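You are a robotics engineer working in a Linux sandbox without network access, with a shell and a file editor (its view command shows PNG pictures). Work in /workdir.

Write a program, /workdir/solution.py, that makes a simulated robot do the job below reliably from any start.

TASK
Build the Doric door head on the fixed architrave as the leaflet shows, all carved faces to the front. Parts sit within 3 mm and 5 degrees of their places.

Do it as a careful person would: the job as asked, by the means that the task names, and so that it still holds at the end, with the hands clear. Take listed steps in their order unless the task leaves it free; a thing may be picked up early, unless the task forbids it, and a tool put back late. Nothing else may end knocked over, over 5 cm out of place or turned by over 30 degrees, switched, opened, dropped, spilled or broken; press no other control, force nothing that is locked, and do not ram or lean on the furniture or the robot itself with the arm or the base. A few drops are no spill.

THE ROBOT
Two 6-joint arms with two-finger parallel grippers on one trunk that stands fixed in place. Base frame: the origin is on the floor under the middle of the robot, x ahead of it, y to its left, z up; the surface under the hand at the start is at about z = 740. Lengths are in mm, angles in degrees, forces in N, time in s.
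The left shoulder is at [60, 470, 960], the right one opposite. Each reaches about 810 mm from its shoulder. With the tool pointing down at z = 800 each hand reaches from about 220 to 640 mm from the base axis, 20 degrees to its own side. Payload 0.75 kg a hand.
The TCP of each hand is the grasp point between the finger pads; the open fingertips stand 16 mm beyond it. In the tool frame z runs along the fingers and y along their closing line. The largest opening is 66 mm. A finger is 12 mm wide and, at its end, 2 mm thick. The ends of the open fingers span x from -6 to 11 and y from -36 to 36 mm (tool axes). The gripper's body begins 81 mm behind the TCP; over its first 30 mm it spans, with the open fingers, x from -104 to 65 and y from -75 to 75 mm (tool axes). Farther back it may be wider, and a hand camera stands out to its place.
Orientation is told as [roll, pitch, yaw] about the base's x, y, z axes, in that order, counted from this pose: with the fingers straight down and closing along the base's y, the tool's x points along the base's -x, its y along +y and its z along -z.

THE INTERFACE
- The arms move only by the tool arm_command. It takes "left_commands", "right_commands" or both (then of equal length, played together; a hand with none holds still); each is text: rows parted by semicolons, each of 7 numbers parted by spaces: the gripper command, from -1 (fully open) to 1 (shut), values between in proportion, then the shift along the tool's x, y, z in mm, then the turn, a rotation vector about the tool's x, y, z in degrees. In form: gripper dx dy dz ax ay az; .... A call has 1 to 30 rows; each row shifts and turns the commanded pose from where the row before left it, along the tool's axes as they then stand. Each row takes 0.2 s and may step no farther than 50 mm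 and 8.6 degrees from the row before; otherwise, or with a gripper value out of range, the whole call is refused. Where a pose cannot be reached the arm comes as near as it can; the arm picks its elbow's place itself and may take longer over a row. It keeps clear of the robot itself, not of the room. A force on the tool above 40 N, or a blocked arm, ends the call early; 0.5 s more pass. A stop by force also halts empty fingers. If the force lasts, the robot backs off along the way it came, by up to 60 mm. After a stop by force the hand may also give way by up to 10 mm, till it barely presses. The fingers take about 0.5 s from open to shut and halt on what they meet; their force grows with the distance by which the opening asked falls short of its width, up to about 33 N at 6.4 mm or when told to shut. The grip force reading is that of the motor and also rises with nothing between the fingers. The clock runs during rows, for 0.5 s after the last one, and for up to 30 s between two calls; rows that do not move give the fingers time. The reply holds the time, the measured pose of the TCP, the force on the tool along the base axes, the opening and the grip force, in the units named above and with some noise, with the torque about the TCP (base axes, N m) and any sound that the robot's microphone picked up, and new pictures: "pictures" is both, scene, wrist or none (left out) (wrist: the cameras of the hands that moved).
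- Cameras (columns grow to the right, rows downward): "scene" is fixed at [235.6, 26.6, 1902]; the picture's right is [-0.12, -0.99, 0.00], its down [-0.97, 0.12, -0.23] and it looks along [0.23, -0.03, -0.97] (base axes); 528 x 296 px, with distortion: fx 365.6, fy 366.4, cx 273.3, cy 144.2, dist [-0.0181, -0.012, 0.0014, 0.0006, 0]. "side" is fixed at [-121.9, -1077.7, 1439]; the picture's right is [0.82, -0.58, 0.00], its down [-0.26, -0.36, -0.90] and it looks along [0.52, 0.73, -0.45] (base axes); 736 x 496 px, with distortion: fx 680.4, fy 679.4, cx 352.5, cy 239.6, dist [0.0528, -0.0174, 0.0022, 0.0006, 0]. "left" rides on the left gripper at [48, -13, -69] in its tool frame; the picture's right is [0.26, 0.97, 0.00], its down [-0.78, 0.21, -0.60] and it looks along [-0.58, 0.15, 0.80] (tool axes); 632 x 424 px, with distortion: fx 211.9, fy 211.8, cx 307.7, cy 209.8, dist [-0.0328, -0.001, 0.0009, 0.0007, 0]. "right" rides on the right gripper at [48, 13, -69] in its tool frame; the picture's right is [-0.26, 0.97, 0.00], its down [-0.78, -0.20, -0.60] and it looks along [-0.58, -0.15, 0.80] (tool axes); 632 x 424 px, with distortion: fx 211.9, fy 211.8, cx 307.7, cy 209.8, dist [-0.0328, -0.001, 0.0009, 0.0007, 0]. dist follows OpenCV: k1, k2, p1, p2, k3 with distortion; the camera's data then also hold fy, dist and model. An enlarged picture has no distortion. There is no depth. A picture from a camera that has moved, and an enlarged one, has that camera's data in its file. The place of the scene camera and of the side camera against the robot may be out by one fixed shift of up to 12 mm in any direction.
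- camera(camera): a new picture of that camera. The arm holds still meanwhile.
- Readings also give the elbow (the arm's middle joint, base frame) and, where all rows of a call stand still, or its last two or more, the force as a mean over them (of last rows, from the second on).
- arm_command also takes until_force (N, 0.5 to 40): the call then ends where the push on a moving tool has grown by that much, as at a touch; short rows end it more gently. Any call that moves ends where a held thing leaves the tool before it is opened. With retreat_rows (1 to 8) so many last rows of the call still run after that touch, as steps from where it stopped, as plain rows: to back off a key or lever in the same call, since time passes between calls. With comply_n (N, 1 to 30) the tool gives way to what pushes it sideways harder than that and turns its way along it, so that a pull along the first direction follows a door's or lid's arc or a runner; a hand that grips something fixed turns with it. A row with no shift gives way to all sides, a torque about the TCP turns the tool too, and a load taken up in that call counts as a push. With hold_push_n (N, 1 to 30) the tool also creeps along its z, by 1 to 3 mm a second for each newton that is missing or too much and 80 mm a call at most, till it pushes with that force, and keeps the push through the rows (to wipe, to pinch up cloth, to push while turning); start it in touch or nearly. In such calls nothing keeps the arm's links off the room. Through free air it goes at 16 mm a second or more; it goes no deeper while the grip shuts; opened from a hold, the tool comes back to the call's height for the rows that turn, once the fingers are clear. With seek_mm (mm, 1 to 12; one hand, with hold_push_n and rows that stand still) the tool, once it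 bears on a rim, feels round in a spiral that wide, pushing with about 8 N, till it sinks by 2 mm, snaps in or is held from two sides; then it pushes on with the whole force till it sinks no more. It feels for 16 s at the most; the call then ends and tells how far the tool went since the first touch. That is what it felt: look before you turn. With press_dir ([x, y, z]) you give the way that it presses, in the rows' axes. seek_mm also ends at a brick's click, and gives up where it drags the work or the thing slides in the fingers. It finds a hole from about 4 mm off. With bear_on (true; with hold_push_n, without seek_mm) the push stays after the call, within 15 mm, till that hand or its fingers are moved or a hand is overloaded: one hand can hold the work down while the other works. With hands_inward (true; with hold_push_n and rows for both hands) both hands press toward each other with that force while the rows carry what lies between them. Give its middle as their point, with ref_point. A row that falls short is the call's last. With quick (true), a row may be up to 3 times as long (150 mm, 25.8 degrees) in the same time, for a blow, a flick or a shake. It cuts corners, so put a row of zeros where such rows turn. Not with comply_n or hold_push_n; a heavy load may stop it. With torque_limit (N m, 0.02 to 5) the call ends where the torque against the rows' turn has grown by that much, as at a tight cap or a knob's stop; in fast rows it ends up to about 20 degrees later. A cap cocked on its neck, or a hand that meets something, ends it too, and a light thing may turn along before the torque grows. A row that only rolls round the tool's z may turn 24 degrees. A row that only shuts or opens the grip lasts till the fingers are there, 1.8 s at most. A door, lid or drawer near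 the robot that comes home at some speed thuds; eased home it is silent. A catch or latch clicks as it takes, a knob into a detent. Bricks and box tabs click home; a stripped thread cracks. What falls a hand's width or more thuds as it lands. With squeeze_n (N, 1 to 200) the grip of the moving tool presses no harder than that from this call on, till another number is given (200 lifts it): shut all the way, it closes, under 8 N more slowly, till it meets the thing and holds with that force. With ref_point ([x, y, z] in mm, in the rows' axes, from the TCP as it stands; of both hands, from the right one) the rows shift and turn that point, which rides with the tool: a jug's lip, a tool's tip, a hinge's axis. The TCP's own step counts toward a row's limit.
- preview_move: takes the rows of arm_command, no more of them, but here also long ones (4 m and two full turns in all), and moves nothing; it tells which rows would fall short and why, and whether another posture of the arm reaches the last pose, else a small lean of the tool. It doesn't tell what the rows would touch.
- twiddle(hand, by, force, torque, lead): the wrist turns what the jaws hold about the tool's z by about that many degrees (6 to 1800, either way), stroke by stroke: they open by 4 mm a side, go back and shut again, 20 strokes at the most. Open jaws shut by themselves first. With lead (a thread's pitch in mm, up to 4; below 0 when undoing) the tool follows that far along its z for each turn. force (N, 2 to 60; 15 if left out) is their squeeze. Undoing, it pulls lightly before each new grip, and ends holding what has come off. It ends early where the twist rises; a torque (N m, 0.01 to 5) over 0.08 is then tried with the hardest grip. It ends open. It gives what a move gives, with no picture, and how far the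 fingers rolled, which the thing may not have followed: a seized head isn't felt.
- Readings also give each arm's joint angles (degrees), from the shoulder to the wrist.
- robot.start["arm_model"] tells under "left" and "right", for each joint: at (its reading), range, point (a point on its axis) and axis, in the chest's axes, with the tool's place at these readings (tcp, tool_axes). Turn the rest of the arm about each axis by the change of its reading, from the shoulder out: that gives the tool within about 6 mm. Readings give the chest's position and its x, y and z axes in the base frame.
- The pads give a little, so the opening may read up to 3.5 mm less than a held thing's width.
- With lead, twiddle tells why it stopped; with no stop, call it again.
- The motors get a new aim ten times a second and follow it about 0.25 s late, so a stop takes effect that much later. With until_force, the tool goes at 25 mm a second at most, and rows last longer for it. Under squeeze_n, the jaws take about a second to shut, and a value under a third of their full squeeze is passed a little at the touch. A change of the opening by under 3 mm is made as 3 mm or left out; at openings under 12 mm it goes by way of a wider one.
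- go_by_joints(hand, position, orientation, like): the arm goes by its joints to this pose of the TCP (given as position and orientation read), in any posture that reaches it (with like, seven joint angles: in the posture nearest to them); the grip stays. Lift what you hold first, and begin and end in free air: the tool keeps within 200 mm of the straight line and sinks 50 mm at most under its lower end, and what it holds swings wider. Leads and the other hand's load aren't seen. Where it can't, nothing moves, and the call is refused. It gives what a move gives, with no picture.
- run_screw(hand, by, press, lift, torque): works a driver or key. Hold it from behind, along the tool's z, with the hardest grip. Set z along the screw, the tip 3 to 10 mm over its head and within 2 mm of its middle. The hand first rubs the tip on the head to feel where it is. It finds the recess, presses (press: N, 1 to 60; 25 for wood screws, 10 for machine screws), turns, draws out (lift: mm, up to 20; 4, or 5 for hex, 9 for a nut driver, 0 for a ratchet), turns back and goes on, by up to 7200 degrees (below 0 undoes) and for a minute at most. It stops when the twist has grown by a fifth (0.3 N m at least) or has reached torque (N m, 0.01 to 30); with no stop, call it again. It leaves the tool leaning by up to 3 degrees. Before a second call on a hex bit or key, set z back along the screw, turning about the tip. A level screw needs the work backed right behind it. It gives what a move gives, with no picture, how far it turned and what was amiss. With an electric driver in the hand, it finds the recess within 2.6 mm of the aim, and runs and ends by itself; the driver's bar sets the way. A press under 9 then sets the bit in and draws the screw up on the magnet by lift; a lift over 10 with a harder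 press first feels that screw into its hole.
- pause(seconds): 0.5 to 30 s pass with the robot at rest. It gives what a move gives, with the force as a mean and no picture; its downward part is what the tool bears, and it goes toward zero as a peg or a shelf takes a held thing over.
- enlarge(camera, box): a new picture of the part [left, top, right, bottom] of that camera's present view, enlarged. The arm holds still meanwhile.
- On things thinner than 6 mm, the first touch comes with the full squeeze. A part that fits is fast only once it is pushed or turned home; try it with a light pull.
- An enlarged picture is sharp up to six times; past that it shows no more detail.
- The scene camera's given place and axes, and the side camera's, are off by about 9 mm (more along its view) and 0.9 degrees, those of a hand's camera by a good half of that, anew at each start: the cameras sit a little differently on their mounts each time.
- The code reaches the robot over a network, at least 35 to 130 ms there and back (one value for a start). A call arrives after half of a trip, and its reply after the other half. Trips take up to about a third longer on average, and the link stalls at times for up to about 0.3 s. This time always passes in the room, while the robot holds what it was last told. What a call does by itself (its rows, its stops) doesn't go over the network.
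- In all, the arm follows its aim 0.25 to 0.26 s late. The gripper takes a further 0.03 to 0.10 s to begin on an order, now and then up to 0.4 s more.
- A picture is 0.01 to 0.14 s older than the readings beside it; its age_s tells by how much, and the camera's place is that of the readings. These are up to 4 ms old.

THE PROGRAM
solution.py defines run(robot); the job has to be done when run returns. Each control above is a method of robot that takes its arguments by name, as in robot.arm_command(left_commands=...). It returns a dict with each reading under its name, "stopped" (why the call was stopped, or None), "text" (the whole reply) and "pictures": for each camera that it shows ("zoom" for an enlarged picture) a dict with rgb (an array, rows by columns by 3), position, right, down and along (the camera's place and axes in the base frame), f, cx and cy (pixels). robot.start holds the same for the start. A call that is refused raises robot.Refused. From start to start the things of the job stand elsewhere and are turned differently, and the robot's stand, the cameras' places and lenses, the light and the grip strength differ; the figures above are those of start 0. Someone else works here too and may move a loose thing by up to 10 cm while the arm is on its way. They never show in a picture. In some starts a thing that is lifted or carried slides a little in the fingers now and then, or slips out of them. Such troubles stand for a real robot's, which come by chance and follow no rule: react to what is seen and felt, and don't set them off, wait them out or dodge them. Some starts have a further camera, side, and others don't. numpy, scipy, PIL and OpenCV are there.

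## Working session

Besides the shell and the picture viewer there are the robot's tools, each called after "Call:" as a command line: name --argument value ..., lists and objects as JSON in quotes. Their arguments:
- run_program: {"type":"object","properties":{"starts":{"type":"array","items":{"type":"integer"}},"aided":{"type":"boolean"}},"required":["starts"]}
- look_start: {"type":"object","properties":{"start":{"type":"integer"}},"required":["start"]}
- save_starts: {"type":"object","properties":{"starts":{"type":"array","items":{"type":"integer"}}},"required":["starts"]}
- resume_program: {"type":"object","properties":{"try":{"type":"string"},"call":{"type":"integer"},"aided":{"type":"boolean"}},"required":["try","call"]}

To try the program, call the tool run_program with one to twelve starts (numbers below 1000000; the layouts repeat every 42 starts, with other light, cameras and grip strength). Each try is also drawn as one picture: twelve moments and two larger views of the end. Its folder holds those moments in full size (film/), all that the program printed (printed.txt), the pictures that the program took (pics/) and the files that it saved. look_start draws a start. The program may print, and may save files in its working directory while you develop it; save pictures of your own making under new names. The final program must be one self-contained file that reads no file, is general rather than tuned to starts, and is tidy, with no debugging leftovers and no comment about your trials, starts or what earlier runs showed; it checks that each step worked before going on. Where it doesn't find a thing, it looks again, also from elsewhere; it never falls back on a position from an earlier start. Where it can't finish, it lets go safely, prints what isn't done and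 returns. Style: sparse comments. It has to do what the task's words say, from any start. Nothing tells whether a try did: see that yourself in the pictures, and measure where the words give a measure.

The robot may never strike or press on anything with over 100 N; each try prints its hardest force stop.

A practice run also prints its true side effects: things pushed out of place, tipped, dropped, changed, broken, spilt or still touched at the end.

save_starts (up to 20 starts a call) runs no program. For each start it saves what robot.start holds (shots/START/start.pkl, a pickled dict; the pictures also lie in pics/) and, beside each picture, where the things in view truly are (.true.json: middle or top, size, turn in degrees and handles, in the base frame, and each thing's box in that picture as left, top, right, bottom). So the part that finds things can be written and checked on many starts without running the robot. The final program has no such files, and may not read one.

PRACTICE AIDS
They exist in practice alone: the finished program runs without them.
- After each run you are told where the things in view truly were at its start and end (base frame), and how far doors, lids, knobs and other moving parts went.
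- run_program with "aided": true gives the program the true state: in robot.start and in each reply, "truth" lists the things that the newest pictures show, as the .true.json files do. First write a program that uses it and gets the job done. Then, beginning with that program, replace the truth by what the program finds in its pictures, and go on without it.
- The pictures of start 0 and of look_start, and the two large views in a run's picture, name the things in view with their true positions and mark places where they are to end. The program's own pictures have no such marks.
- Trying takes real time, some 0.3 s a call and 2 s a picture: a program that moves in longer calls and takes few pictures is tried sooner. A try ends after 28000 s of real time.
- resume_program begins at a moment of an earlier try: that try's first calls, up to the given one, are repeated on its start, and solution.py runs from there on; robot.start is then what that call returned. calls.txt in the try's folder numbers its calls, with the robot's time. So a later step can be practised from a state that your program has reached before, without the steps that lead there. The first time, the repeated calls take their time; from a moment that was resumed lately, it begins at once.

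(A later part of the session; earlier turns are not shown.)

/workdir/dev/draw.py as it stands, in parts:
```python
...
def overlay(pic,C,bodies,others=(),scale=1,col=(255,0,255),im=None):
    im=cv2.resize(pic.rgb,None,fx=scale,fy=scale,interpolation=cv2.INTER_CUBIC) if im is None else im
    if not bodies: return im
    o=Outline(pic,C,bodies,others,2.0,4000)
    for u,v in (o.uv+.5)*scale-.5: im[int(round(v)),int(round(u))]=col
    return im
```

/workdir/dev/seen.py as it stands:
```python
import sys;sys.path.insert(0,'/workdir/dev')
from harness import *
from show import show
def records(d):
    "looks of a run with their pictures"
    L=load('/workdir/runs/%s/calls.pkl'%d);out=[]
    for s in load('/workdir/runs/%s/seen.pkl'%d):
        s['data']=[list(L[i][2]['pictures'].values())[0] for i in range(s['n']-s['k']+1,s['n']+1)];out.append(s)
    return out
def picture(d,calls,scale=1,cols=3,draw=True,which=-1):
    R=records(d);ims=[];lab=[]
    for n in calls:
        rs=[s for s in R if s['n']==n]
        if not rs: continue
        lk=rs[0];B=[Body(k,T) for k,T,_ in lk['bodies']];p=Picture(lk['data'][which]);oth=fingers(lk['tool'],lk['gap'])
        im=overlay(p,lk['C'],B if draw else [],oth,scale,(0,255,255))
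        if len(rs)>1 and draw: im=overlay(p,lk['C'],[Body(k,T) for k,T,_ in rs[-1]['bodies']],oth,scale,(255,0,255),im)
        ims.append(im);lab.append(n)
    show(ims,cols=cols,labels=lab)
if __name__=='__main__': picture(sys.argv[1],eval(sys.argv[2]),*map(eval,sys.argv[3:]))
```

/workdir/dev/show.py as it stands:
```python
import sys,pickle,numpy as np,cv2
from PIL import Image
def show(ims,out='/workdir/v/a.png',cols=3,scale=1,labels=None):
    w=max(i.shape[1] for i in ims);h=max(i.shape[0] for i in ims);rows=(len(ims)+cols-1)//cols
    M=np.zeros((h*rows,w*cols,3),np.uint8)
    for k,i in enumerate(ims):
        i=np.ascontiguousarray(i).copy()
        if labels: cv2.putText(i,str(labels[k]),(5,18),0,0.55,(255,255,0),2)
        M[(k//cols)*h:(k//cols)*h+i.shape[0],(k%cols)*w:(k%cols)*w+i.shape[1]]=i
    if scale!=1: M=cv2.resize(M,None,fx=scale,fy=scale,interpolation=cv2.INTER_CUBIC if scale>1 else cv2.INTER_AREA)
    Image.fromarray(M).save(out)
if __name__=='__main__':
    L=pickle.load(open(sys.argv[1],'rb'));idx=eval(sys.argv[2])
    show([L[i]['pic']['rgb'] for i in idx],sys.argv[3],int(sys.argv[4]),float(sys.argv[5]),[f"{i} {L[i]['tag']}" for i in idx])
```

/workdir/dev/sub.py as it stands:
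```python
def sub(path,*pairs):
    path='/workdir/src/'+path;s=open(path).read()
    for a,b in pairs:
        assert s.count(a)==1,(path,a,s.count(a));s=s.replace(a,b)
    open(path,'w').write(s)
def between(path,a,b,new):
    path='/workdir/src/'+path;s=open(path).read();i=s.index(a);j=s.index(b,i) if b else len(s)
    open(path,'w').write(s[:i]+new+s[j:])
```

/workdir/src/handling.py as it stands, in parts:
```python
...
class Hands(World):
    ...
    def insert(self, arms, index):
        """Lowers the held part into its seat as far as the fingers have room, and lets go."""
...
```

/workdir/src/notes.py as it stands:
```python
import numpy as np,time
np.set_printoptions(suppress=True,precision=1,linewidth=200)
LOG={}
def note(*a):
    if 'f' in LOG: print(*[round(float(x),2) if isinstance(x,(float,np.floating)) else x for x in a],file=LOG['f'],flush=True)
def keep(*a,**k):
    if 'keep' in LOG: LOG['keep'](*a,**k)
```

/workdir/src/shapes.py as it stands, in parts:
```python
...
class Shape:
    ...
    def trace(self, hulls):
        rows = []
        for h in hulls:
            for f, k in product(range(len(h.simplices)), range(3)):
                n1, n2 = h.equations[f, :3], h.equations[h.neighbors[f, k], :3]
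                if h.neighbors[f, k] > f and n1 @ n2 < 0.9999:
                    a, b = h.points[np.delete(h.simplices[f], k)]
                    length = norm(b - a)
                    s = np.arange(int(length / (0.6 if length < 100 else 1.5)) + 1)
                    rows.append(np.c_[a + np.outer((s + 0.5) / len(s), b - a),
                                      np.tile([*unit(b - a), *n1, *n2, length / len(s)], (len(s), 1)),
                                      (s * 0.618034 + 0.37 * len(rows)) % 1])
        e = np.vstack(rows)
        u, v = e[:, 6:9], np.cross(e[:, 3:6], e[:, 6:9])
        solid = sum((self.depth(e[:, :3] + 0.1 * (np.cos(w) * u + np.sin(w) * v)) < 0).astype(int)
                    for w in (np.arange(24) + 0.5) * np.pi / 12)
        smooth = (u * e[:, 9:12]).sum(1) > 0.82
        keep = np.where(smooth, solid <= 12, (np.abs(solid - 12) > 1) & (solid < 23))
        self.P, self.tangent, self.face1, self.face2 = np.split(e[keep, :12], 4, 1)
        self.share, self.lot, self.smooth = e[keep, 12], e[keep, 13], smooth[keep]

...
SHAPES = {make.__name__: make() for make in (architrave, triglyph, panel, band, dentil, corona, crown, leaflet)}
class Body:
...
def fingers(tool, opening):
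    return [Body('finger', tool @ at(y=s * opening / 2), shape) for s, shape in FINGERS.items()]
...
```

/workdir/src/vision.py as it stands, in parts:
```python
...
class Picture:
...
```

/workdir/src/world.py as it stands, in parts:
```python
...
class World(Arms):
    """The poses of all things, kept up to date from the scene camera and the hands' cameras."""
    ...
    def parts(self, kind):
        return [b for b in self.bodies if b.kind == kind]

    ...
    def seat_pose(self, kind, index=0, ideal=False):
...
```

View /workdir/runs/023_start13/film.png

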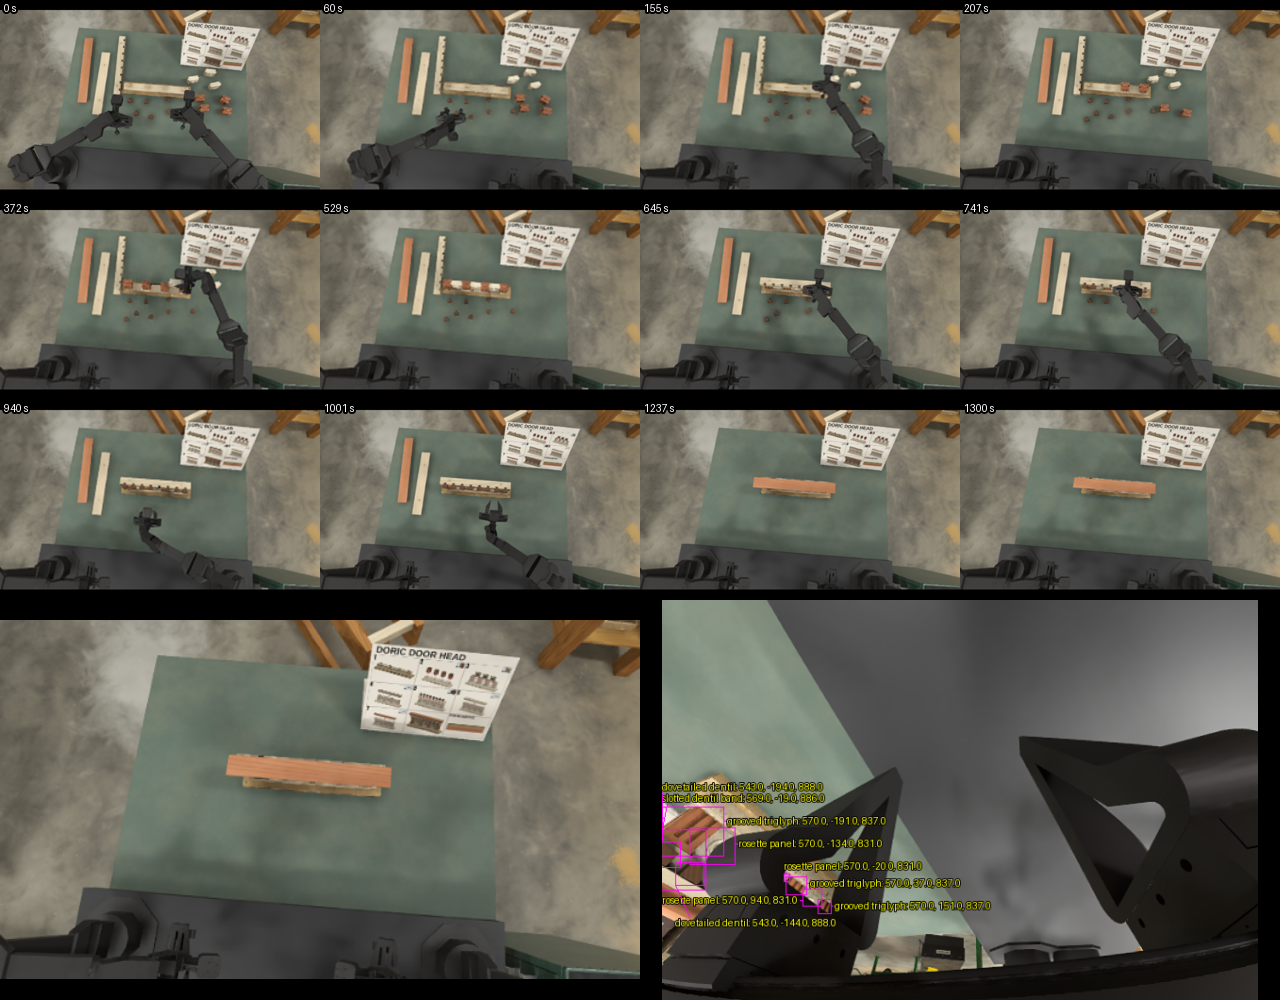

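```bash
cd /workdir; cp solution.py v/solution_023.py; cat dev/stats.py dev/replay.py dev/dims.py dev/bundle.py dev/spy.py| head -150
```

```text
import sys,re,glob,numpy as np
np.set_printoptions(suppress=True,precision=2,linewidth=200)
def arr(l): return np.array([float(x) for x in re.findall(r'-?\d+\.\d*',l[l.index('['):])])
rows=[]
for f in sorted(sum((glob.glob('/workdir/runs/%s*/log.txt'%d) for d in sys.argv[2:]),[])):
    cur=None
    for l in open(f):
        w=l.split()
        if not w: continue
        if w[0]=='PICK': g=re.findall(r"\('(.)', np.int64\((\d+)\)",l)
        if w[0]=='INSERT': cur=dict(kind=w[1],seat=int(w[2]),g=g,feel=[],rub=None,inn=None,f=f.split('/')[-2]);rows.append(cur)
        elif cur and w[0]=='feel': cur['feel'].append(arr(l))
        elif cur and w[0]=='rub' and cur['inn'] is None: cur['rub']=arr(l)
        elif cur and w[0]=='in': cur['inn']=arr(l)
for r in rows:
    if r['kind']==sys.argv[1] and r['feel']: print(r['f'][-6:],r['seat'],''.join(a+b for a,b in r['g']),len(r['feel']),r['feel'][0][:3],'last',r['feel'][-1][:3],'rub',r['rub'][:3] if r['rub'] is not None else '','IN',r['inn'] if r['inn'] is not None else '')
import sys;sys.path.insert(0,'/workdir/dev')
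from harness import *
import glob
def replay(d,call,verbose=False,cache={}):
    "job restored at the last state before a call, with a robot that replays"
    n=max(k for k in (int(p.split('state')[-1][:-4]) for p in glob.glob('/workdir/runs/%s/state*.pkl'%d)) if k<call)
    if d not in cache: cache.clear();cache[d]=Replay('/workdir/runs/%s/calls.pkl'%d)
    r=cache[d];r.n=n
    if verbose: notes.LOG['f']=sys.stdout
    return restore('/workdir/runs/%s/state%d.pkl'%(d,n),r),r
from vis import *
D=dict(
tw=26,tf=-19,tb=20,tc=-20,th=66,tcap=57,gw=4,gd=7,gy=0,ten_l=12,ten_w=6,ten_h=12,ten_c=1.5,ten_y=0,gl=8.67,glw=4,gld=3.5,
pw=30,pf=-13,pb=13,ph=65.5,pt=37,ptw=3.5,pc=.8,pr=23,pri=19,prh=5,prz=33,
dw=14,dd=17,dh=22.5,dn=5.5,dt=8.5,dl=11,dc=.8,
bl=205,bf=-21,bb=21,bh=36,sp=50,sn=6,st=9,sl=11.5,sz=13,pinx=145,piny=3,pinr=4,pinh=9,pinc=1.3,
al=215,af=-42,ab=42,ah=14,ac=1.,a2l=194,a2f=-20,a2b=20,a3l=198,a3f=-24,a3b=24,a3z=44,a3h=50,a3c=1.,pitch=112,ten_ay=0,reg_w=26,reg_z=40,reg_f=-23,
cl=212,cf=-28,cb=28,ch=16,cc=1.,cpx=130,cpy=0,
kl=225,kf=-29,kb=29,kh=22,e0=17,e2=14,e3=8.5,e4=3.5,e5=.6)
class N:
    def __init__(s,d): s.__dict__.update(d)
def tenon(p,x,y,z,m): return (box(x-p.ten_l,x+p.ten_l,y-p.ten_w,y+p.ten_w,z,z+p.ten_h,p.ten_c),m)
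def pin(p,x,y,z): return (prism(circle(x,y,p.pinr),z,z+p.pinh,p.pinc),TAN)
def triglyph(p):
    w=p.tw;y=p.tf+p.gld;a=p.gy-p.gw;b=p.gy+p.gw
    v=[box(-w,w,b,p.tb,0,p.th),box(-w+p.gd,w-p.gd,a,b,0,p.th),box(-w,w,y,a,0,p.th),box(-w,w,p.tc,y,p.tcap,p.th)]
    for x0,x1 in((-w,-p.gl),(-p.gl,p.gl),(p.gl,w)): v.append(prism([(x0,y),(x0+p.glw,p.tf),(x1-p.glw,p.tf),(x1,y)],0,p.tcap))
    return [(i,BRICK) for i in v]+[tenon(p,0,p.ten_y,p.th,BRICK)]
def panel(p):
    ring=np.vstack([np.insert(circle(0,p.prz,r,20),1,y,1) for r,y in((p.pr,p.pf),(p.pri+2,p.pf-p.prh))])
    return [(box(-p.pw,p.pw,p.pf,p.pb,0,p.ph,p.pc,p.pc),CREAM),(box(p.pw-1,p.pt,-p.ptw,p.ptw,0,p.ph,p.pc,p.pc),CREAM),(box(-p.pt,1-p.pw,-p.ptw,p.ptw,0,p.ph,p.pc,p.pc),CREAM),(ring,CREAM)]
def dentil(p):
    return [(box(-p.dw,p.dw,-p.dd,0,0,p.dh,p.dc,p.dc),WALNUT),(prism([(-p.dn+.3,-1),(p.dn-.3,-1),(p.dt,p.dl),(-p.dt,p.dl)],0,p.dh,p.dc,p.dc),WALNUT)]
def band(p):
    y=p.bf+p.sl;v=[box(-p.bl,p.bl,y,p.bb,0,p.bh),box(-p.bl,p.bl,p.bf,y,0,p.sz)]
    for i in range(9):
        a,b=(i-4.5)*p.sp,(i-3.5)*p.sp
        L=[(-p.bl,y),(-p.bl,p.bf)] if i==0 else [(a+p.st,y),(a+p.sn,p.bf)]
        R=[(p.bl,p.bf),(p.bl,y)] if i==8 else [(b-p.sn,p.bf),(b-p.st,y)]
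        v.append(prism(L+R,p.sz,p.bh))
    return [(i,CREAM) for i in v]+[pin(p,s*p.pinx,p.piny,p.bh) for s in(-1,1)]
def architrave(p):
    v=[(box(-p.al,p.al,p.af,p.ab,0,p.ah,p.ac),TAN),(box(-p.a2l,p.a2l,p.a2f,p.a2b,p.ah,p.a3z),CREAM),(box(-p.a3l,p.a3l,p.a3f,p.a3b,p.a3z,p.a3h,p.a3c),CREAM)]
    for i in range(4):
        x=(i-1.5)*p.pitch;v+=[tenon(p,x,p.ten_ay,p.a3h,TAN),(box(x-p.reg_w,x+p.reg_w,p.reg_f,p.a2f,p.reg_z,p.a3z),CREAM)]
    return v
def corona(p): return [(box(-p.cl,p.cl,p.cf,p.cb,0,p.ch,p.cc,p.cc),CREAM)]+[pin(p,s*p.cpx,p.cpy,p.ch) for s in(-1,1)]
def crown(p):
    zs=[0,4,8,12,16,20,p.kh];es=[p.e0,p.e0-.3,p.e2,p.e3,p.e4,p.e5,0]
    ring=[np.array([(x,y,z) for x in(-p.kl+e,p.kl-e) for y in(p.kf+e,p.kb)]) for z,e in zip(zs,es)]
    return [(np.vstack(ring[:2]),BRICK),(np.vstack(ring[1:3]),BRICK),(np.vstack(ring[2:]),BRICK)]
MAKE=dict(triglyph=triglyph,panel=panel,dentil=dentil,band=band,architrave=architrave,corona=corona,crown=crown)
def shapes(d): return {k:Shape(f(N(d))) for k,f in MAKE.items()}
def draw(pic,C,bodies,others=(),scale=1,col=(0,255,255),img=None,spacing=2.):
    im=cv2.resize(pic.rgb,None,fx=scale,fy=scale,interpolation=cv2.INTER_CUBIC) if img is None else img
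    o=Outline(pic,C,bodies,others,spacing,3000)
    if len(o.who)==0: return im
    o.place(C,[b.T for b in bodies]);o.search(4);o.match(1.0)
    for (u,v),f in zip((o.uv+.5)*scale-.5,o.fit): im[int(round(v)),int(round(u))]=(0,0,255) if f>.2 else (255,0,255)
    return im
"refines the models' coordinates from recorded looks"
import sys;sys.path.insert(0,'/workdir/dev')
from seen import *
import shapes,world
FROM={'020_start3':730,'020_start4':780,'020_start2':730}
def knots():
    K={};n=0
    for k,s in SHAPES.items():
        if k=='leaflet': continue
        for ax in range(3):
            v=np.unique(np.round(np.abs(s.corners[:,ax]) if ax==0 else s.corners[:,ax],1));K[k,ax]=(v,n);n+=len(v)
    return K,n
def run(dirs,every=2,dz=0):
    K,N=knots();H=np.zeros((N,N));g=np.zeros(N);sup=0
    for d in dirs:
        R=records(d)
        for i,lk in enumerate(R):
            if lk['tag']!='look' or lk['n']<FROM.get(d,0): continue
            B=[Body(k,T.copy()) for k,T,_ in lk['bodies']];W=World.__new__(World);W.bodies=B;W.frame=[b for b in B if b.kind=='architrave'][0]
            for b,(_,_,s) in zip(B,lk['bodies']): b.seat=s
            ins=[r for r in R if r['n']==lk['n'] and r['tag']=='inspect'];free=None
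            if ins:
                k,T,_=ins[-1]['bodies'][0];c=[b for b in B if b.kind==k and b.seat is None]
                if c: free=min(c,key=lambda b:norm(b.T[:3,3]-T[:3,3]));free.T=T.copy()
            for b in B:
                if b.kind in('corona','crown') and b.seat is None and apart(b.T,W.seat_pose(b.kind))[0]<12 and lk['held'] is None: b.seat=0
            marks=[b for b in B if b.kind!='leaflet'];pri={}
            for b in marks:
                if b is W.frame: continue
                if b.seat is not None:
                    b.T=W.seat_pose(b.kind,b.seat,True);pri[b]=(b.T,spread((0.6,0.6,0.03),(0.1,2 if b.kind=='dentil' else 0.1,0.5) if b.kind not in BOARDS else (0.02,0.05,0.12)))
                elif b is free: pri[b]=(b.T,spread(2,2))
                else: pri[b]=(b.T,spread((2,2,0.03),(0.05,0.05,2)))
            pics=[Picture(x) for x in lk['data']];C=raised(lk['C'],dz);oth=[b for b in B if b not in marks]+fingers(lk['tool'],lk['gap'])
            cam=(C,spread(0.8,0.2))
            f=Fit(pics,C,cam,marks,pri,oth,(3,2,1.4,1,0.8),300)
            if f.score<0.35: continue
            sup+=f.support
            M=6*(len(marks)+1);A=np.zeros((M+N,M+N));b_=np.zeros(M+N);mid=np.array([b.middle for b in f.bodies])
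            for o in f.outlines:
                dd,w=o.match(1.0);pull=o.pull()@f.C[:3,:3].T;X=apply(f.C,o.Q);J=np.zeros((len(dd),M+N))
                J[:,:6]=-np.c_[pull,np.cross(X-f.C[:3,3],pull)*RAD]
                for k,b in enumerate(f.bodies):
                    s=np.flatnonzero(o.who==k)
                    if not len(s) or f.scores[marks[k]]<0.25: w[s]=0;continue
                    J[s,6+6*k:12+6*k]=np.c_[pull[s],np.cross(X[s]-mid[k],pull[s])*RAD]
                    pl=pull[s]@b.T[:3,:3]
                    for ax in range(3):
                        v,n0=K[b.kind,ax];c=o.P[s,ax];sg=np.sign(c) if ax==0 else np.ones(len(s));c=c*sg
                        t=np.interp(c,v,np.arange(len(v)));lo=np.minimum(t.astype(int),len(v)-2);fr=t-lo
                        J[s,M+n0+lo]+=pl[:,ax]*sg*(1-fr);J[s,M+n0+lo+1]+=pl[:,ax]*sg*fr
                w=w/4;A+=J.T@(J*w[:,None]);b_+=J.T@(w*dd)
            for k,(p,T,piv) in enumerate(zip([cam]+[pri.get(b) for b in marks],[f.C]+[b.T for b in f.bodies],[f.C[:3,3]]+list(mid))):
                bl=slice(6*k,6*k+6);Wm=np.linalg.inv(p[1]) if p else 1e8*np.eye(6);A[bl,bl]+=Wm
                if p: b_[bl]-=Wm@offset(T,p[0],piv)
            S=np.linalg.solve(A[:M,:M],np.c_[A[:M,M:],b_[:M]]);H+=A[M:,M:]-A[M:,:M]@S[:,:-1];g+=b_[M:]-A[M:,:M]@S[:,-1]
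        del R
    cov=np.linalg.inv(H+np.eye(N)*4);x=cov@g;print('support',sup)
    for (k,ax),(v,n0) in K.items():
        print(k,'xyz'[ax],' '.join('%.1f:%+.2f'%(a,x[n0+i]) for i,a in enumerate(v) if cov[n0+i,n0+i]<0.2**2))
if __name__=='__main__': run(sys.argv[2:],2,float(sys.argv[1]))
import sys,pickle,time;sys.path.insert(0,'/workdir/src');sys.path.insert(0,'/workdir/dev')
import numpy as np
np.set_printoptions(suppress=True,precision=2,linewidth=200)
class Spy:
    "records every call and reply"
    def __init__(s,robot,name='calls.pkl'):
        s.r=robot;s.start=robot.start;s.Refused=robot.Refused;s.f=open(name,'wb');s.n=0;s.t=0;s.real=0;pickle.dump(('start',{},robot.start),s.f)
    def __getattr__(s,k):
        def call(**a):
            t=time.time();r=getattr(s.r,k)(**a);s.real+=time.time()-t;s.n+=1;s.t=r.get('t',s.t);s.last=r;pickle.dump((k,a,r),s.f);s.f.flush();return r
        return call
def load(path):
    f=open(path,'rb');out=[]
```

```bash
cd /workdir; for r in 022_start10 022_start11 022_start12 022_start8; do echo $r; awk '/PLAN crown/{p=1} p' runs/$r/log.txt | grep -E "MISS|#|SETBACK|INSERT|down" | tr '\n' ' ' | sed -E 's/ +/ /g; s/(MISS|INSERT|SETBACK|down)/\n\1/g' | cut -c1-200; echo; done
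```

```text
022_start10
 # 676 # 681 # 685 # 691 # 694 # 696 # 701 # 702 # 705 # 707 
INSERT crown 0 0 # 712 # 714 # 721 # 723 
down [array([-0.9, 0.9, -2. , 0.8, 0.3, -0.1]), array([ 0.5, -0.4, -0.4, -0. , -0. , 0.1])] 
down [array([-1.1, 0.9, -1.8, 0.9, 0.4, -0.2]), array([ 0.2, -0.6, -0.4, -0.2, 0.1, 0.1])] 
down [array([-0.2, 0.8, -1.7, 1.1, 0.9, 0. ]), array([ 0.9, -0.9, -0.6, -0.7, 0.6, 0.1])] 
down [array([-0.7, 1. , -1.7, 1.2, 1.4, 0.1]), array([ 0.3, -0.8, -0.7, -0.6, 1. , 0.1])] # 734 
MISS crown 0 0.48 [ 0.5 2.1 2.3 0.1 0.1 -0.1] # 735 
MISS crown 0 0.56 [-0.1 0.1 2.2 1.5 0.6 0.1] # 740 
MISS crown 0 0.42 [-2.7 -0.4 0.2 -0.1 -1.5 -0.3] # 744 
MISS crown 0 0.45 [-1.4 1.6 -0.7 -0.1 1. -0.2] # 748 
MISS crown 0 0.34 [-3.7 -3. 0.8 0.3 -0.5 0.9] # 752 
MISS crown 0 0.37 [-5. 2.7 1.2 0. -0.3 0. ] 
SETBACK 752 the crown is not seated # 774 # 776 # 781 # 782 # 785 # 787 
INSERT crown 0 0 # 792 # 794 # 803 # 805 
down [array([-0.4, 0.7, -1.2, 0.5, 0.2, 0.2]), array([-0.6, -0. , -0.9, -0.3, 0.2, -0. ])] # 810 
MISS crown 0 0.44 [ 1.3 1.6 1.2 -0.1 1. 0.2] # 811 
MISS crown 0 0.33 [ 1.3 0.3 0.8 0.5 -0.2 0.2] # 816 
MISS crown 0 0.37 [-2.5 -0.2 0. -0.1 -1. -0.1] # 820 
MISS crown 0 0.44 [-0. 1.4 -1.1 -0. 1.8 0. ] 

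022_start11
 # 797 # 802 
SETBACK 804 in row 22 (left hand): the held thing left the tool; the commanded pose is now the measured one # 825 # 827 # 833 # 834 # 837 # 839 
INSERT crown 0 0 # 844 # 846 # 858 # 860 
down [array([-2.6, -1.3, -0.4, 0.4, -0. , 0. ]), array([-1.2, -0.3, 0.4, -0. , -0.1, 0.4])] # 865 
MISS crown 0 0.54 [ 1.5 2.3 2.5 -0.1 0.3 -0.2] # 866 
MISS crown 0 0.51 [ 0.6 -0.3 0.8 0.2 0.4 -0.2] # 871 
MISS crown 0 0.34 [-3.5 -0.7 0.3 0.1 -0.6 0.3] # 875 
MISS crown 0 0.2 [-7.4 3.2 -2.8 -0.2 -2.6 -0.7] # 879 
MISS crown 0 0.29 [-4.7 2.1 0.4 0.1 -1.2 0.8] # 883 
MISS crown 0 0.37 [-4.7 2.2 1.1 0. -0.4 0. ] 
SETBACK 883 the crown is not seated # 901 # 903 # 908 # 909 # 912 # 914 
INSERT crown 0 0 # 918 # 920 # 923 # 925 
down [array([-2.5, -0.8, 0.9, 0. , -0.1, -0.1]), array([-1.3, 0.2, 0.3, -0.3, 0.1, 0.4])] # 930 
MISS crown 0 0.43 [ 0.9 1.8 0.6 -0.1 0.5 -0. ] # 931 
MISS crown 0 0.33 [ 0.4 -0.3 0.3 -0.1 -0. -0.2] 

022_start12
 # 695 # 700 # 703 # 709 # 712 # 714 # 719 # 720 # 723 # 725 
INSERT crown 0 0 # 730 # 732 # 739 # 741 
down [array([-0.8, 0.5, -0.9, -0.1, 0. , -0.1]), array([-0.4, -0.1, -0.4, -0.2, -0.1, 0.1])] # 746 
MISS crown 0 0.58 [ 1.2 0.9 0.6 -0.1 0.2 -0. ] # 747 
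MISS crown 0 0.56 [ 0.9 -0.8 0.5 -0. 0.2 -0. ] 

022_start8
 # 761 # 766 # 770 # 776 # 779 # 781 # 787 # 788 # 791 # 793 
INSERT crown 0 0 # 798 # 800 # 806 # 808 
down [array([-1.8, -1.1, -0.3, 0.2, 0.3, -0.2]), array([-0.4, 0.2, 0.9, 0. , 0.1, -0.1])] # 813 
MISS crown 0 0.51 [ 0. 1.5 0.9 -0.1 0.4 0. ] # 814 
MISS crown 0 0.61 [ 1.3 -0.2 0.8 0.1 0. 0.1] 
```

```bash
cd /workdir; python dev/seen.py 022_start10 "[734,735,740,744,748,752]" 1 2 False
```

```text
(no output)
```

View /workdir/v/a.png

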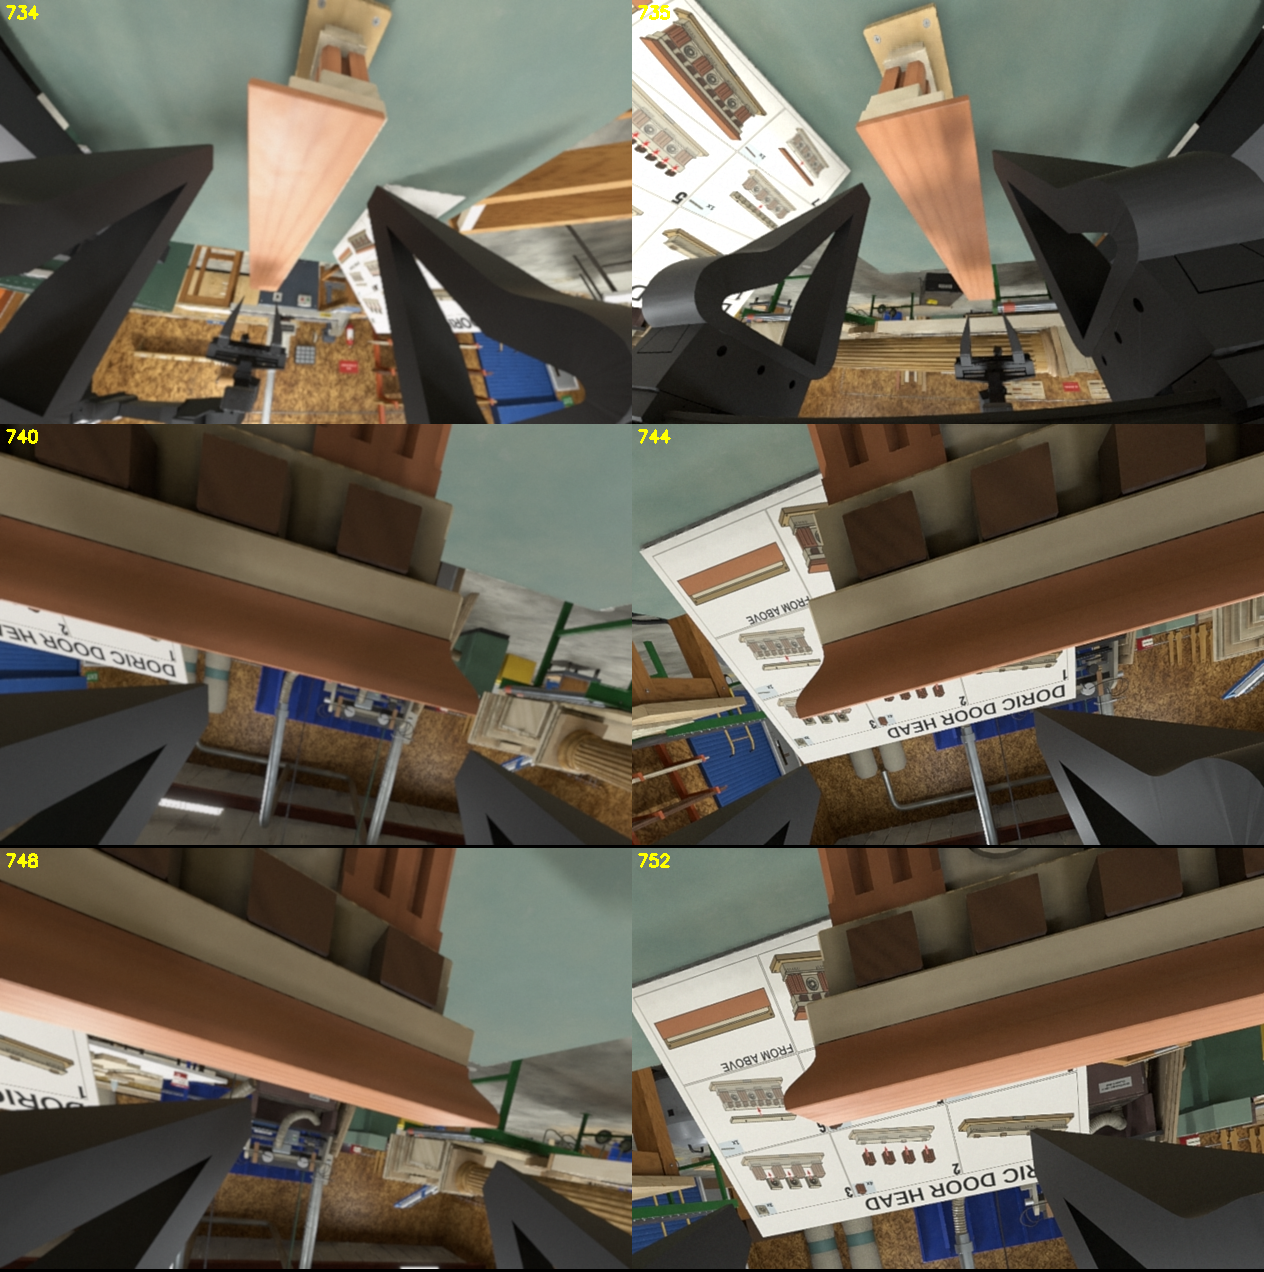

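```bash
cd /workdir; cat dev/draw.py dev/show.py; cat > /tmp/c1.py <<'E'
import sys;sys.path.insert(0,'/workdir/dev')
from seen import *
d='022_start10';R=records(d);ims=[]
for n,box_ in ((740,(330,60,560,330)),(744,(120,60,350,330)),(748,(330,60,560,330)),(752,(120,60,350,330))):
    lk=[s for s in R if s['n']==n][0];B=[Body(k,T.copy()) for k,T,_ in lk['bodies']];W=World.__new__(World);W.bodies=B;W.frame=[b for b in B if b.kind=='architrave'][0]
    for b,(_,_,s) in zip(B,lk['bodies']): b.seat=s
    c=W.parts('crown')[0];c.T=W.seat_pose('crown')
    p=Picture(lk['data'][-1]);im=overlay(p,lk['C'],B,fingers(lk['tool'],lk['gap']),3,(0,255,255))
    ims.append(im[3*box_[1]:3*box_[3],3*box_[0]:3*box_[2]])
show(ims,cols=2,labels=[1,2,3,4])
E
python /tmp/c1.py
```

```text
import sys;sys.path.insert(0,'/workdir/src')
from vision import *
def overlay(pic,C,bodies,others=(),scale=1,col=(255,0,255),im=None):
    im=cv2.resize(pic.rgb,None,fx=scale,fy=scale,interpolation=cv2.INTER_CUBIC) if im is None else im
    if not bodies: return im
    o=Outline(pic,C,bodies,others,2.0,4000)
    for u,v in (o.uv+.5)*scale-.5: im[int(round(v)),int(round(u))]=col
    return im
import sys,pickle,numpy as np,cv2
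from PIL import Image
def show(ims,out='/workdir/v/a.png',cols=3,scale=1,labels=None):
    w=max(i.shape[1] for i in ims);h=max(i.shape[0] for i in ims);rows=(len(ims)+cols-1)//cols
    M=np.zeros((h*rows,w*cols,3),np.uint8)
    for k,i in enumerate(ims):
        i=np.ascontiguousarray(i).copy()
        if labels: cv2.putText(i,str(labels[k]),(5,18),0,0.55,(255,255,0),2)
        M[(k//cols)*h:(k//cols)*h+i.shape[0],(k%cols)*w:(k%cols)*w+i.shape[1]]=i
    if scale!=1: M=cv2.resize(M,None,fx=scale,fy=scale,interpolation=cv2.INTER_CUBIC if scale>1 else cv2.INTER_AREA)
    Image.fromarray(M).save(out)
if __name__=='__main__':
    L=pickle.load(open(sys.argv[1],'rb'));idx=eval(sys.argv[2])
    show([L[i]['pic']['rgb'] for i in idx],sys.argv[3],int(sys.argv[4]),float(sys.argv[5]),[f"{i} {L[i]['tag']}" for i in idx])
```

View /workdir/v/a.png

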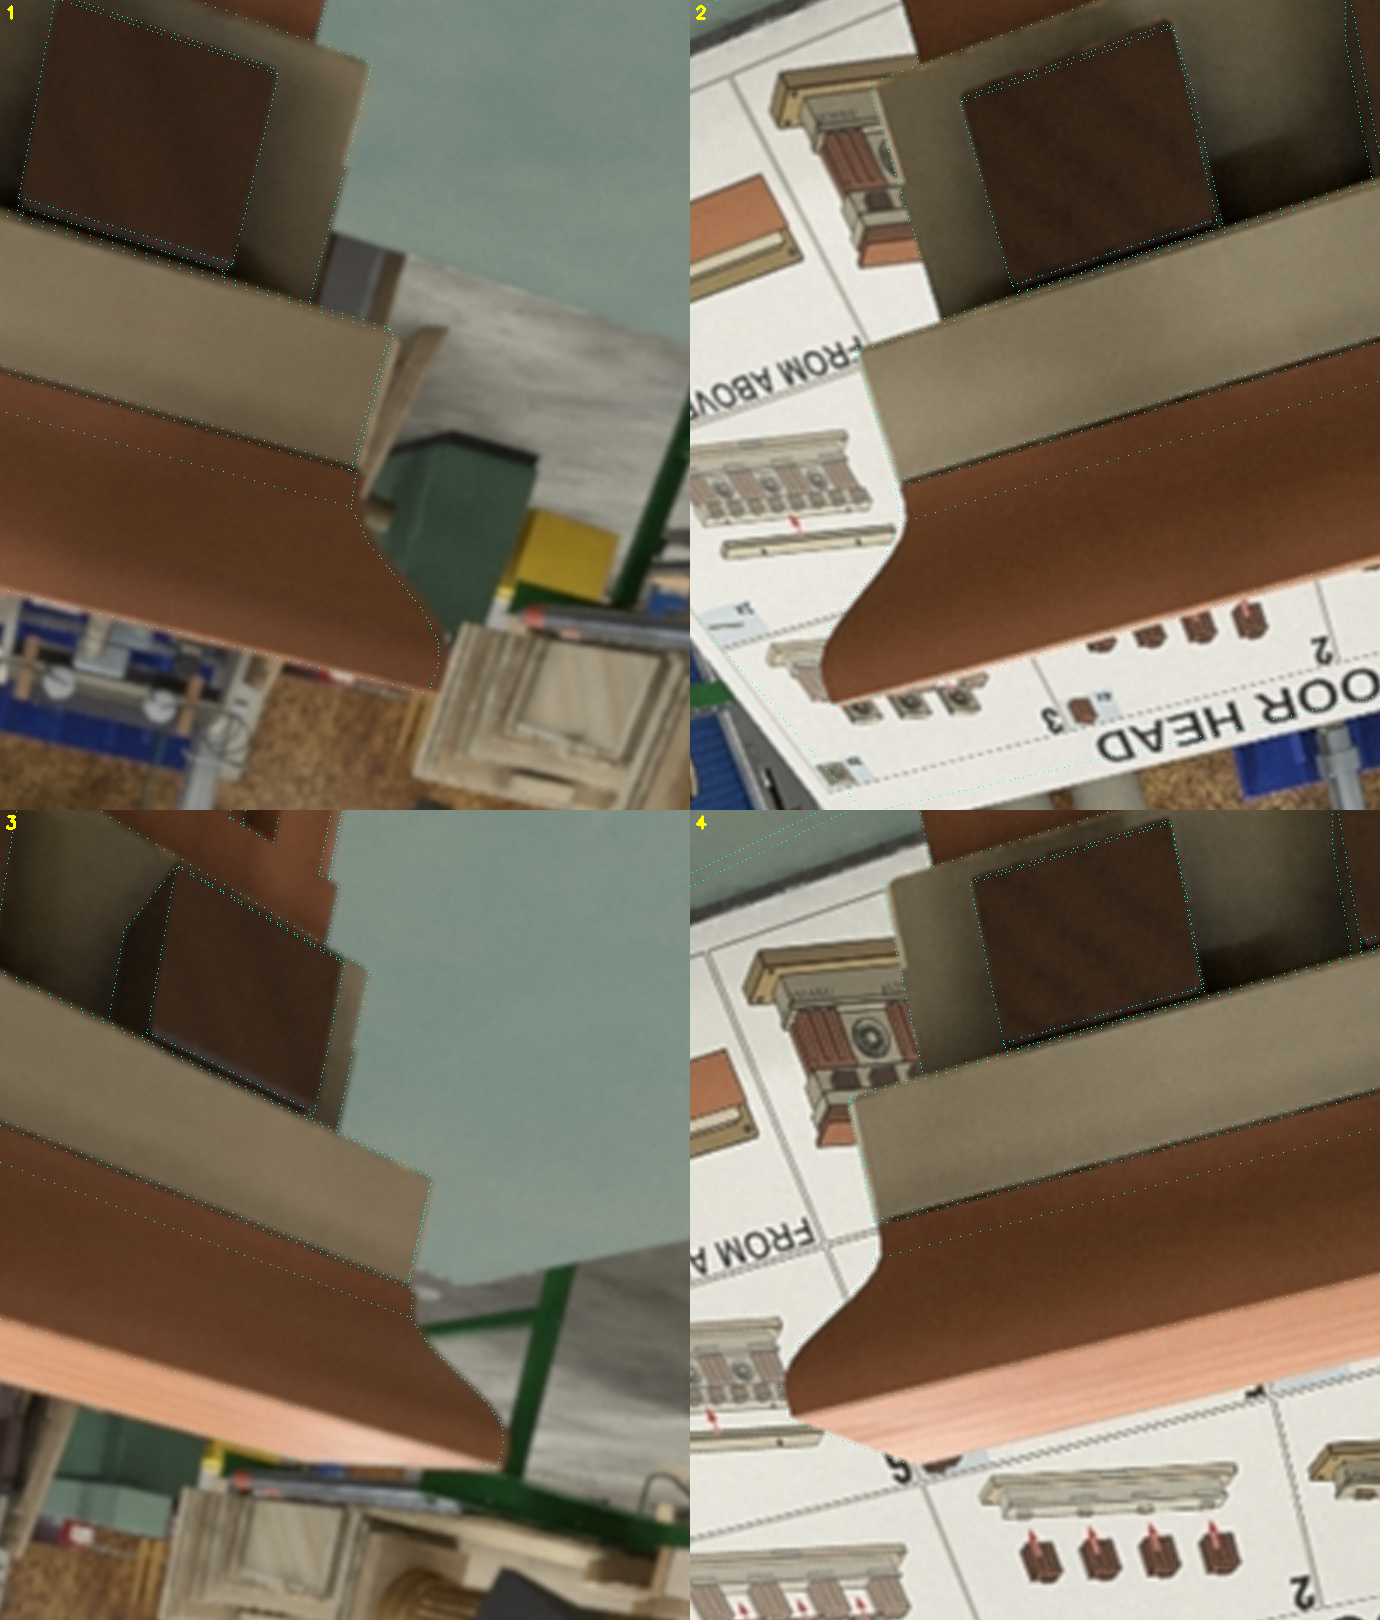

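```bash
cd /workdir; python - <<'E'
import sys;sys.path.insert(0,'dev')
from sub import *
sub('shapes.py',("(np.abs(solid - 12) > 1)","(np.abs(solid - 12) > 2)"))
E
python - <<'E'
import sys;sys.path.insert(0,'/workdir/dev')
from harness import *
for k,s in SHAPES.items(): print(k,len(s.P),s.share.sum())
s=SHAPES['crown'];print(np.unique(s.P[np.abs(s.tangent[:,0])>0.99][:,1:].round(1),axis=0))
E
awk '/# 55[0-9]/{p=1} /# 625/{p=0} p' runs/022_start9/log.txt | grep -vE "settle|feel" | cut -c1-170 | head -90
```

```text
architrave 8753 8613.568893217498
triglyph 3739 2210.856545323241
panel 2912 1705.0297233555646
band 4598 3656.571157495292
dentil 1092 640.9117009761204
corona 3920 4331.204882843082
crown 3211 3775.293856915206
leaflet 4481 4890.354210546764
[[-28.6  22. ]
 [-28.6  25.8]
 [-28.   19. ]
 [-25.3  15.5]
 [-14.6   0. ]
 [ 28.6   0. ]
 [ 28.6  25.8]]
   # 553
  refit dentil 0.43 146 [ 0.3 -0.5 -0.2 -1.1 -3.3 -0.6]
  MISS dentil 3 0.43 [ 0.9 -0.8  0.1 -1.1 -3.3 -0.6]
SAVED 553 t 843.7 real 651.57 cpu 108.23
PLAN dentil 4 3.33 15.09 1.46 1.87 False
PICK dentil [534.8 -34.5 751.1] [('r', np.int64(43), np.float64(28.0), array([  0., -13.,  15.]), array([ 0.7,  0.2, -0.7]))]
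  look r blur 1.09 score 0.4 558 [-0.6  0.2  0.2  0.   0.   0. ] ['d23']
   # 557
  refit dentil 0.46 151 [ 0.2  0.7  0.  -0.1  0.3  0.2]
  gaps [27.1]
  look r blur 0.93 score 0.41 971 [ 0.1  0.1  0.   0.  -0.  -0. ] ['d25']
   # 561
  refit dentil 0.35 111 [-1.2 -0.6  0.6 -0.1  0.4  0.1]
  look r blur 1.03 score 0.41 2584 [-0.3  0.1  0.1  0.   0.1  0.1] ['d23']
   # 564
  refit dentil 0.37 112 [-1.3 -0.3  1.  -0.4 -3.6 -0.3]
  refit dentil 0.34 385 [-1.4 -0.1  0.6  0.4  0.2 -0.1]
INSERT dentil 4 0
  look r blur 0.41 score 0.43 2428 [ 0.  -0.3 -0.   0.   0.  -0. ] []
   # 568
  refit dentil 0.29 115 [ 0.3 -0.  -0.3 -0.3 -0.9  0.2]
  refit dentil 0.3 427 [-0.7 -0.2  0.5  0.2  0.4 -0.4]
  refit dentil 0.3 128 [-5.6 -0.3  3.7 -0.  -9.8  0.5]
  refit dentil 0.29 449 [ 0.4  0.2 -0.3  0.8  2.2  1.3]
   rub [array([ 5.6,  1. , 10.1,  1.2, -2.2,  0.8])]
  look r blur 0.34 score 0.43 1961 [ 0.6 -0.   0.2  0.   0.1 -0.1] ['d25']
   # 579
  refit dentil 0.33 115 [ 0.5  0.1  0.4  0.1 -3.4  0.4]
  refit dentil 0.27 445 [-0.8  0.1  0.7  0.4 -0.1  0.9]
  refit dentil 0.55 98 [ 6.6 -0.2 -6.3  0.1 14.9 -0.4]
  refit dentil 0.45 385 [ 0.4  0.2  0.2  0.  -0.6 -0.3]
   in [array([  1.1,   0.7,  17. ,   1.1, -16.3,   1.3])]
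INSERT dentil 4 0
  look r blur 1.07 score 0.41 2304 [-0.2  0.   0.5  0.   0.1  0.1] ['d22', 'd23']
   # 585
  refit dentil 0.43 68 [ 0.4 -0.1  0.4 -0.1 -1.  -0. ]
  refit dentil 0.39 372 [ 0.   0.2 -0.1  0.2  0.8  0.2]
  look r blur 0.35 score 0.4 2178 [ 0.1  0.  -0.1  0.   0.1  0. ] ['d18', 'd25']
   # 591
  refit dentil 0.38 68 [-0.3 -0.1 -0.2 -0.1  0.1 -0. ]
  refit dentil 0.37 386 [-0.3  0.3  0.2  0.1 -0.1  1. ]
   in [array([ 0.7, -1.6,  2.8,  0.1,  0. , -1.5])]
   down [array([-1.1, -2.3, -9.4, -0.5,  1.5, -0. ])]
   down [array([ 1.7, -4. , -1.5, -0.2,  0.7, -0.4])]
   rub [array([ 2.8, -5.8, 24.3, -0.2,  0.5, -0.3])]
   down [array([ 3. , -5.2,  9.9, -0.2,  0.3, -0.3])]
INSERT dentil 4 0
  look r blur 0.53 score 0.41 2284 [-0.3  0.1  0.1  0.   0.1  0. ] ['d22', 'd24']
   # 599
  refit dentil 0.05 96 [ 0.2 -0.   1.4 -0.  -1.2 -0. ]
  refit dentil 0.31 108 [ -5.   -0.1   8.6  -0.1 -22.4  -0.1]
  refit dentil 0.3 330 [-1.   0.3  0.2 -0.2  0.5  0.1]
  look r blur 0.95 score 0.43 2034 [-0.1 -0.  -0.3 -0.1 -0.  -0. ] []
   # 605
  refit dentil 0.27 108 [ 0.2 -0.1 -0.7  0.1  0.3 -0.3]
  refit dentil 0.22 422 [-0.3  0.   0.4 -0.1 -1.4 -0.1]
  refit dentil 0.27 108 [ 0.2 -0.2 -0.7  0.2  0.4 -0.4]
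  refit dentil 0.22 422 [-0.3  0.1  0.4 -0.2 -1.4 -0.1]
   in [array([ 0.1,  0.4,  3.7, -0.8,  2.9, -0.3])]
   down [array([-1.3, -1.2, -9.5, -0.2,  1.1, -0.3])]
   down [array([-2. , -0.1, -4.4, -0.3,  0.6, -0.1])]
   rub [array([-2.2, -0.8, 18.2, -0.3,  0.5, -0.2])]
   down [array([-2.5, -1. ,  0.1, -0.3,  0.8,  0.3])]
  look r blur 0.49 score 0.41 1314 [-0.1 -0.3  0.2 -0.  -0.  -0.1] []
   # 613
  refit dentil 0.14 145 [-1.1 -0.3 21.6 -0.3 -3.9  0.1]
  MISS dentil 4 0.14 [-0.  0.  0.  0.  0.  0.]
  look r blur 1.09 score 0.39 3843 [-0.5 -0.2  0.5  0.1  0.2  0. ] ['d22', 'd18']
   # 616
  refit dentil 0.19 80 [ 0.   0.   2.9 -0.   0.6 -0. ]
  MISS dentil 4 0.19 [-0.  0. -0.  0.  0.  0.]
  look r blur 1.0 score 0.43 3959 [-0.4 -0.3  0.4 -0.   0.1 -0. ] []
   # 619
  refit dentil 0.17 102 [-0.3  1.4  6.5 -0.8 -1.3  0. ]
  MISS dentil 4 0.17 [0. 0. 0. 0. 0. 0.]
SETBACK 619 the dentil is not seen in its seat
  still corona 0.76 0.07 0.07
  still crown 0.35 0.01 0.08
  still dentil 0.34 0.15 0.35
  still dentil 0.28 0.09 0.39
  found dentil 0.27 [236.2 -60.2 751.1] [ 129.6 -125.    -0. ]
SAVED 636 t 945.3 real 789.94 cpu 123.15
PLAN dentil 2 6.86 15.81 3.85 3.01 False
PICK dentil [535.6  58.  751.1] [('l', np.int64(47), np.float64(28.0), array([  0., -13.,  15.]), array([ 0.8, -0.2, -0.6]))]
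  look l blur 0.98 score 0.48 642 [-0.2  0.   0.   0.1 -0.  -0. ] []
   # 639
  refit dentil 0.4 156 [-0.  -0.   0.2  0.   0.3 -0.2]
  gaps [27.1]
  look l blur 0.6 score 0.5 518 [-0.1 -0.  -0.1 -0.   0.   0. ] []
   # 643
```

```bash
cd /workdir; python dev/seen.py 022_start9 "[564,568,579,585,591,599]" 1 2 True
```

```text
(no output)
```

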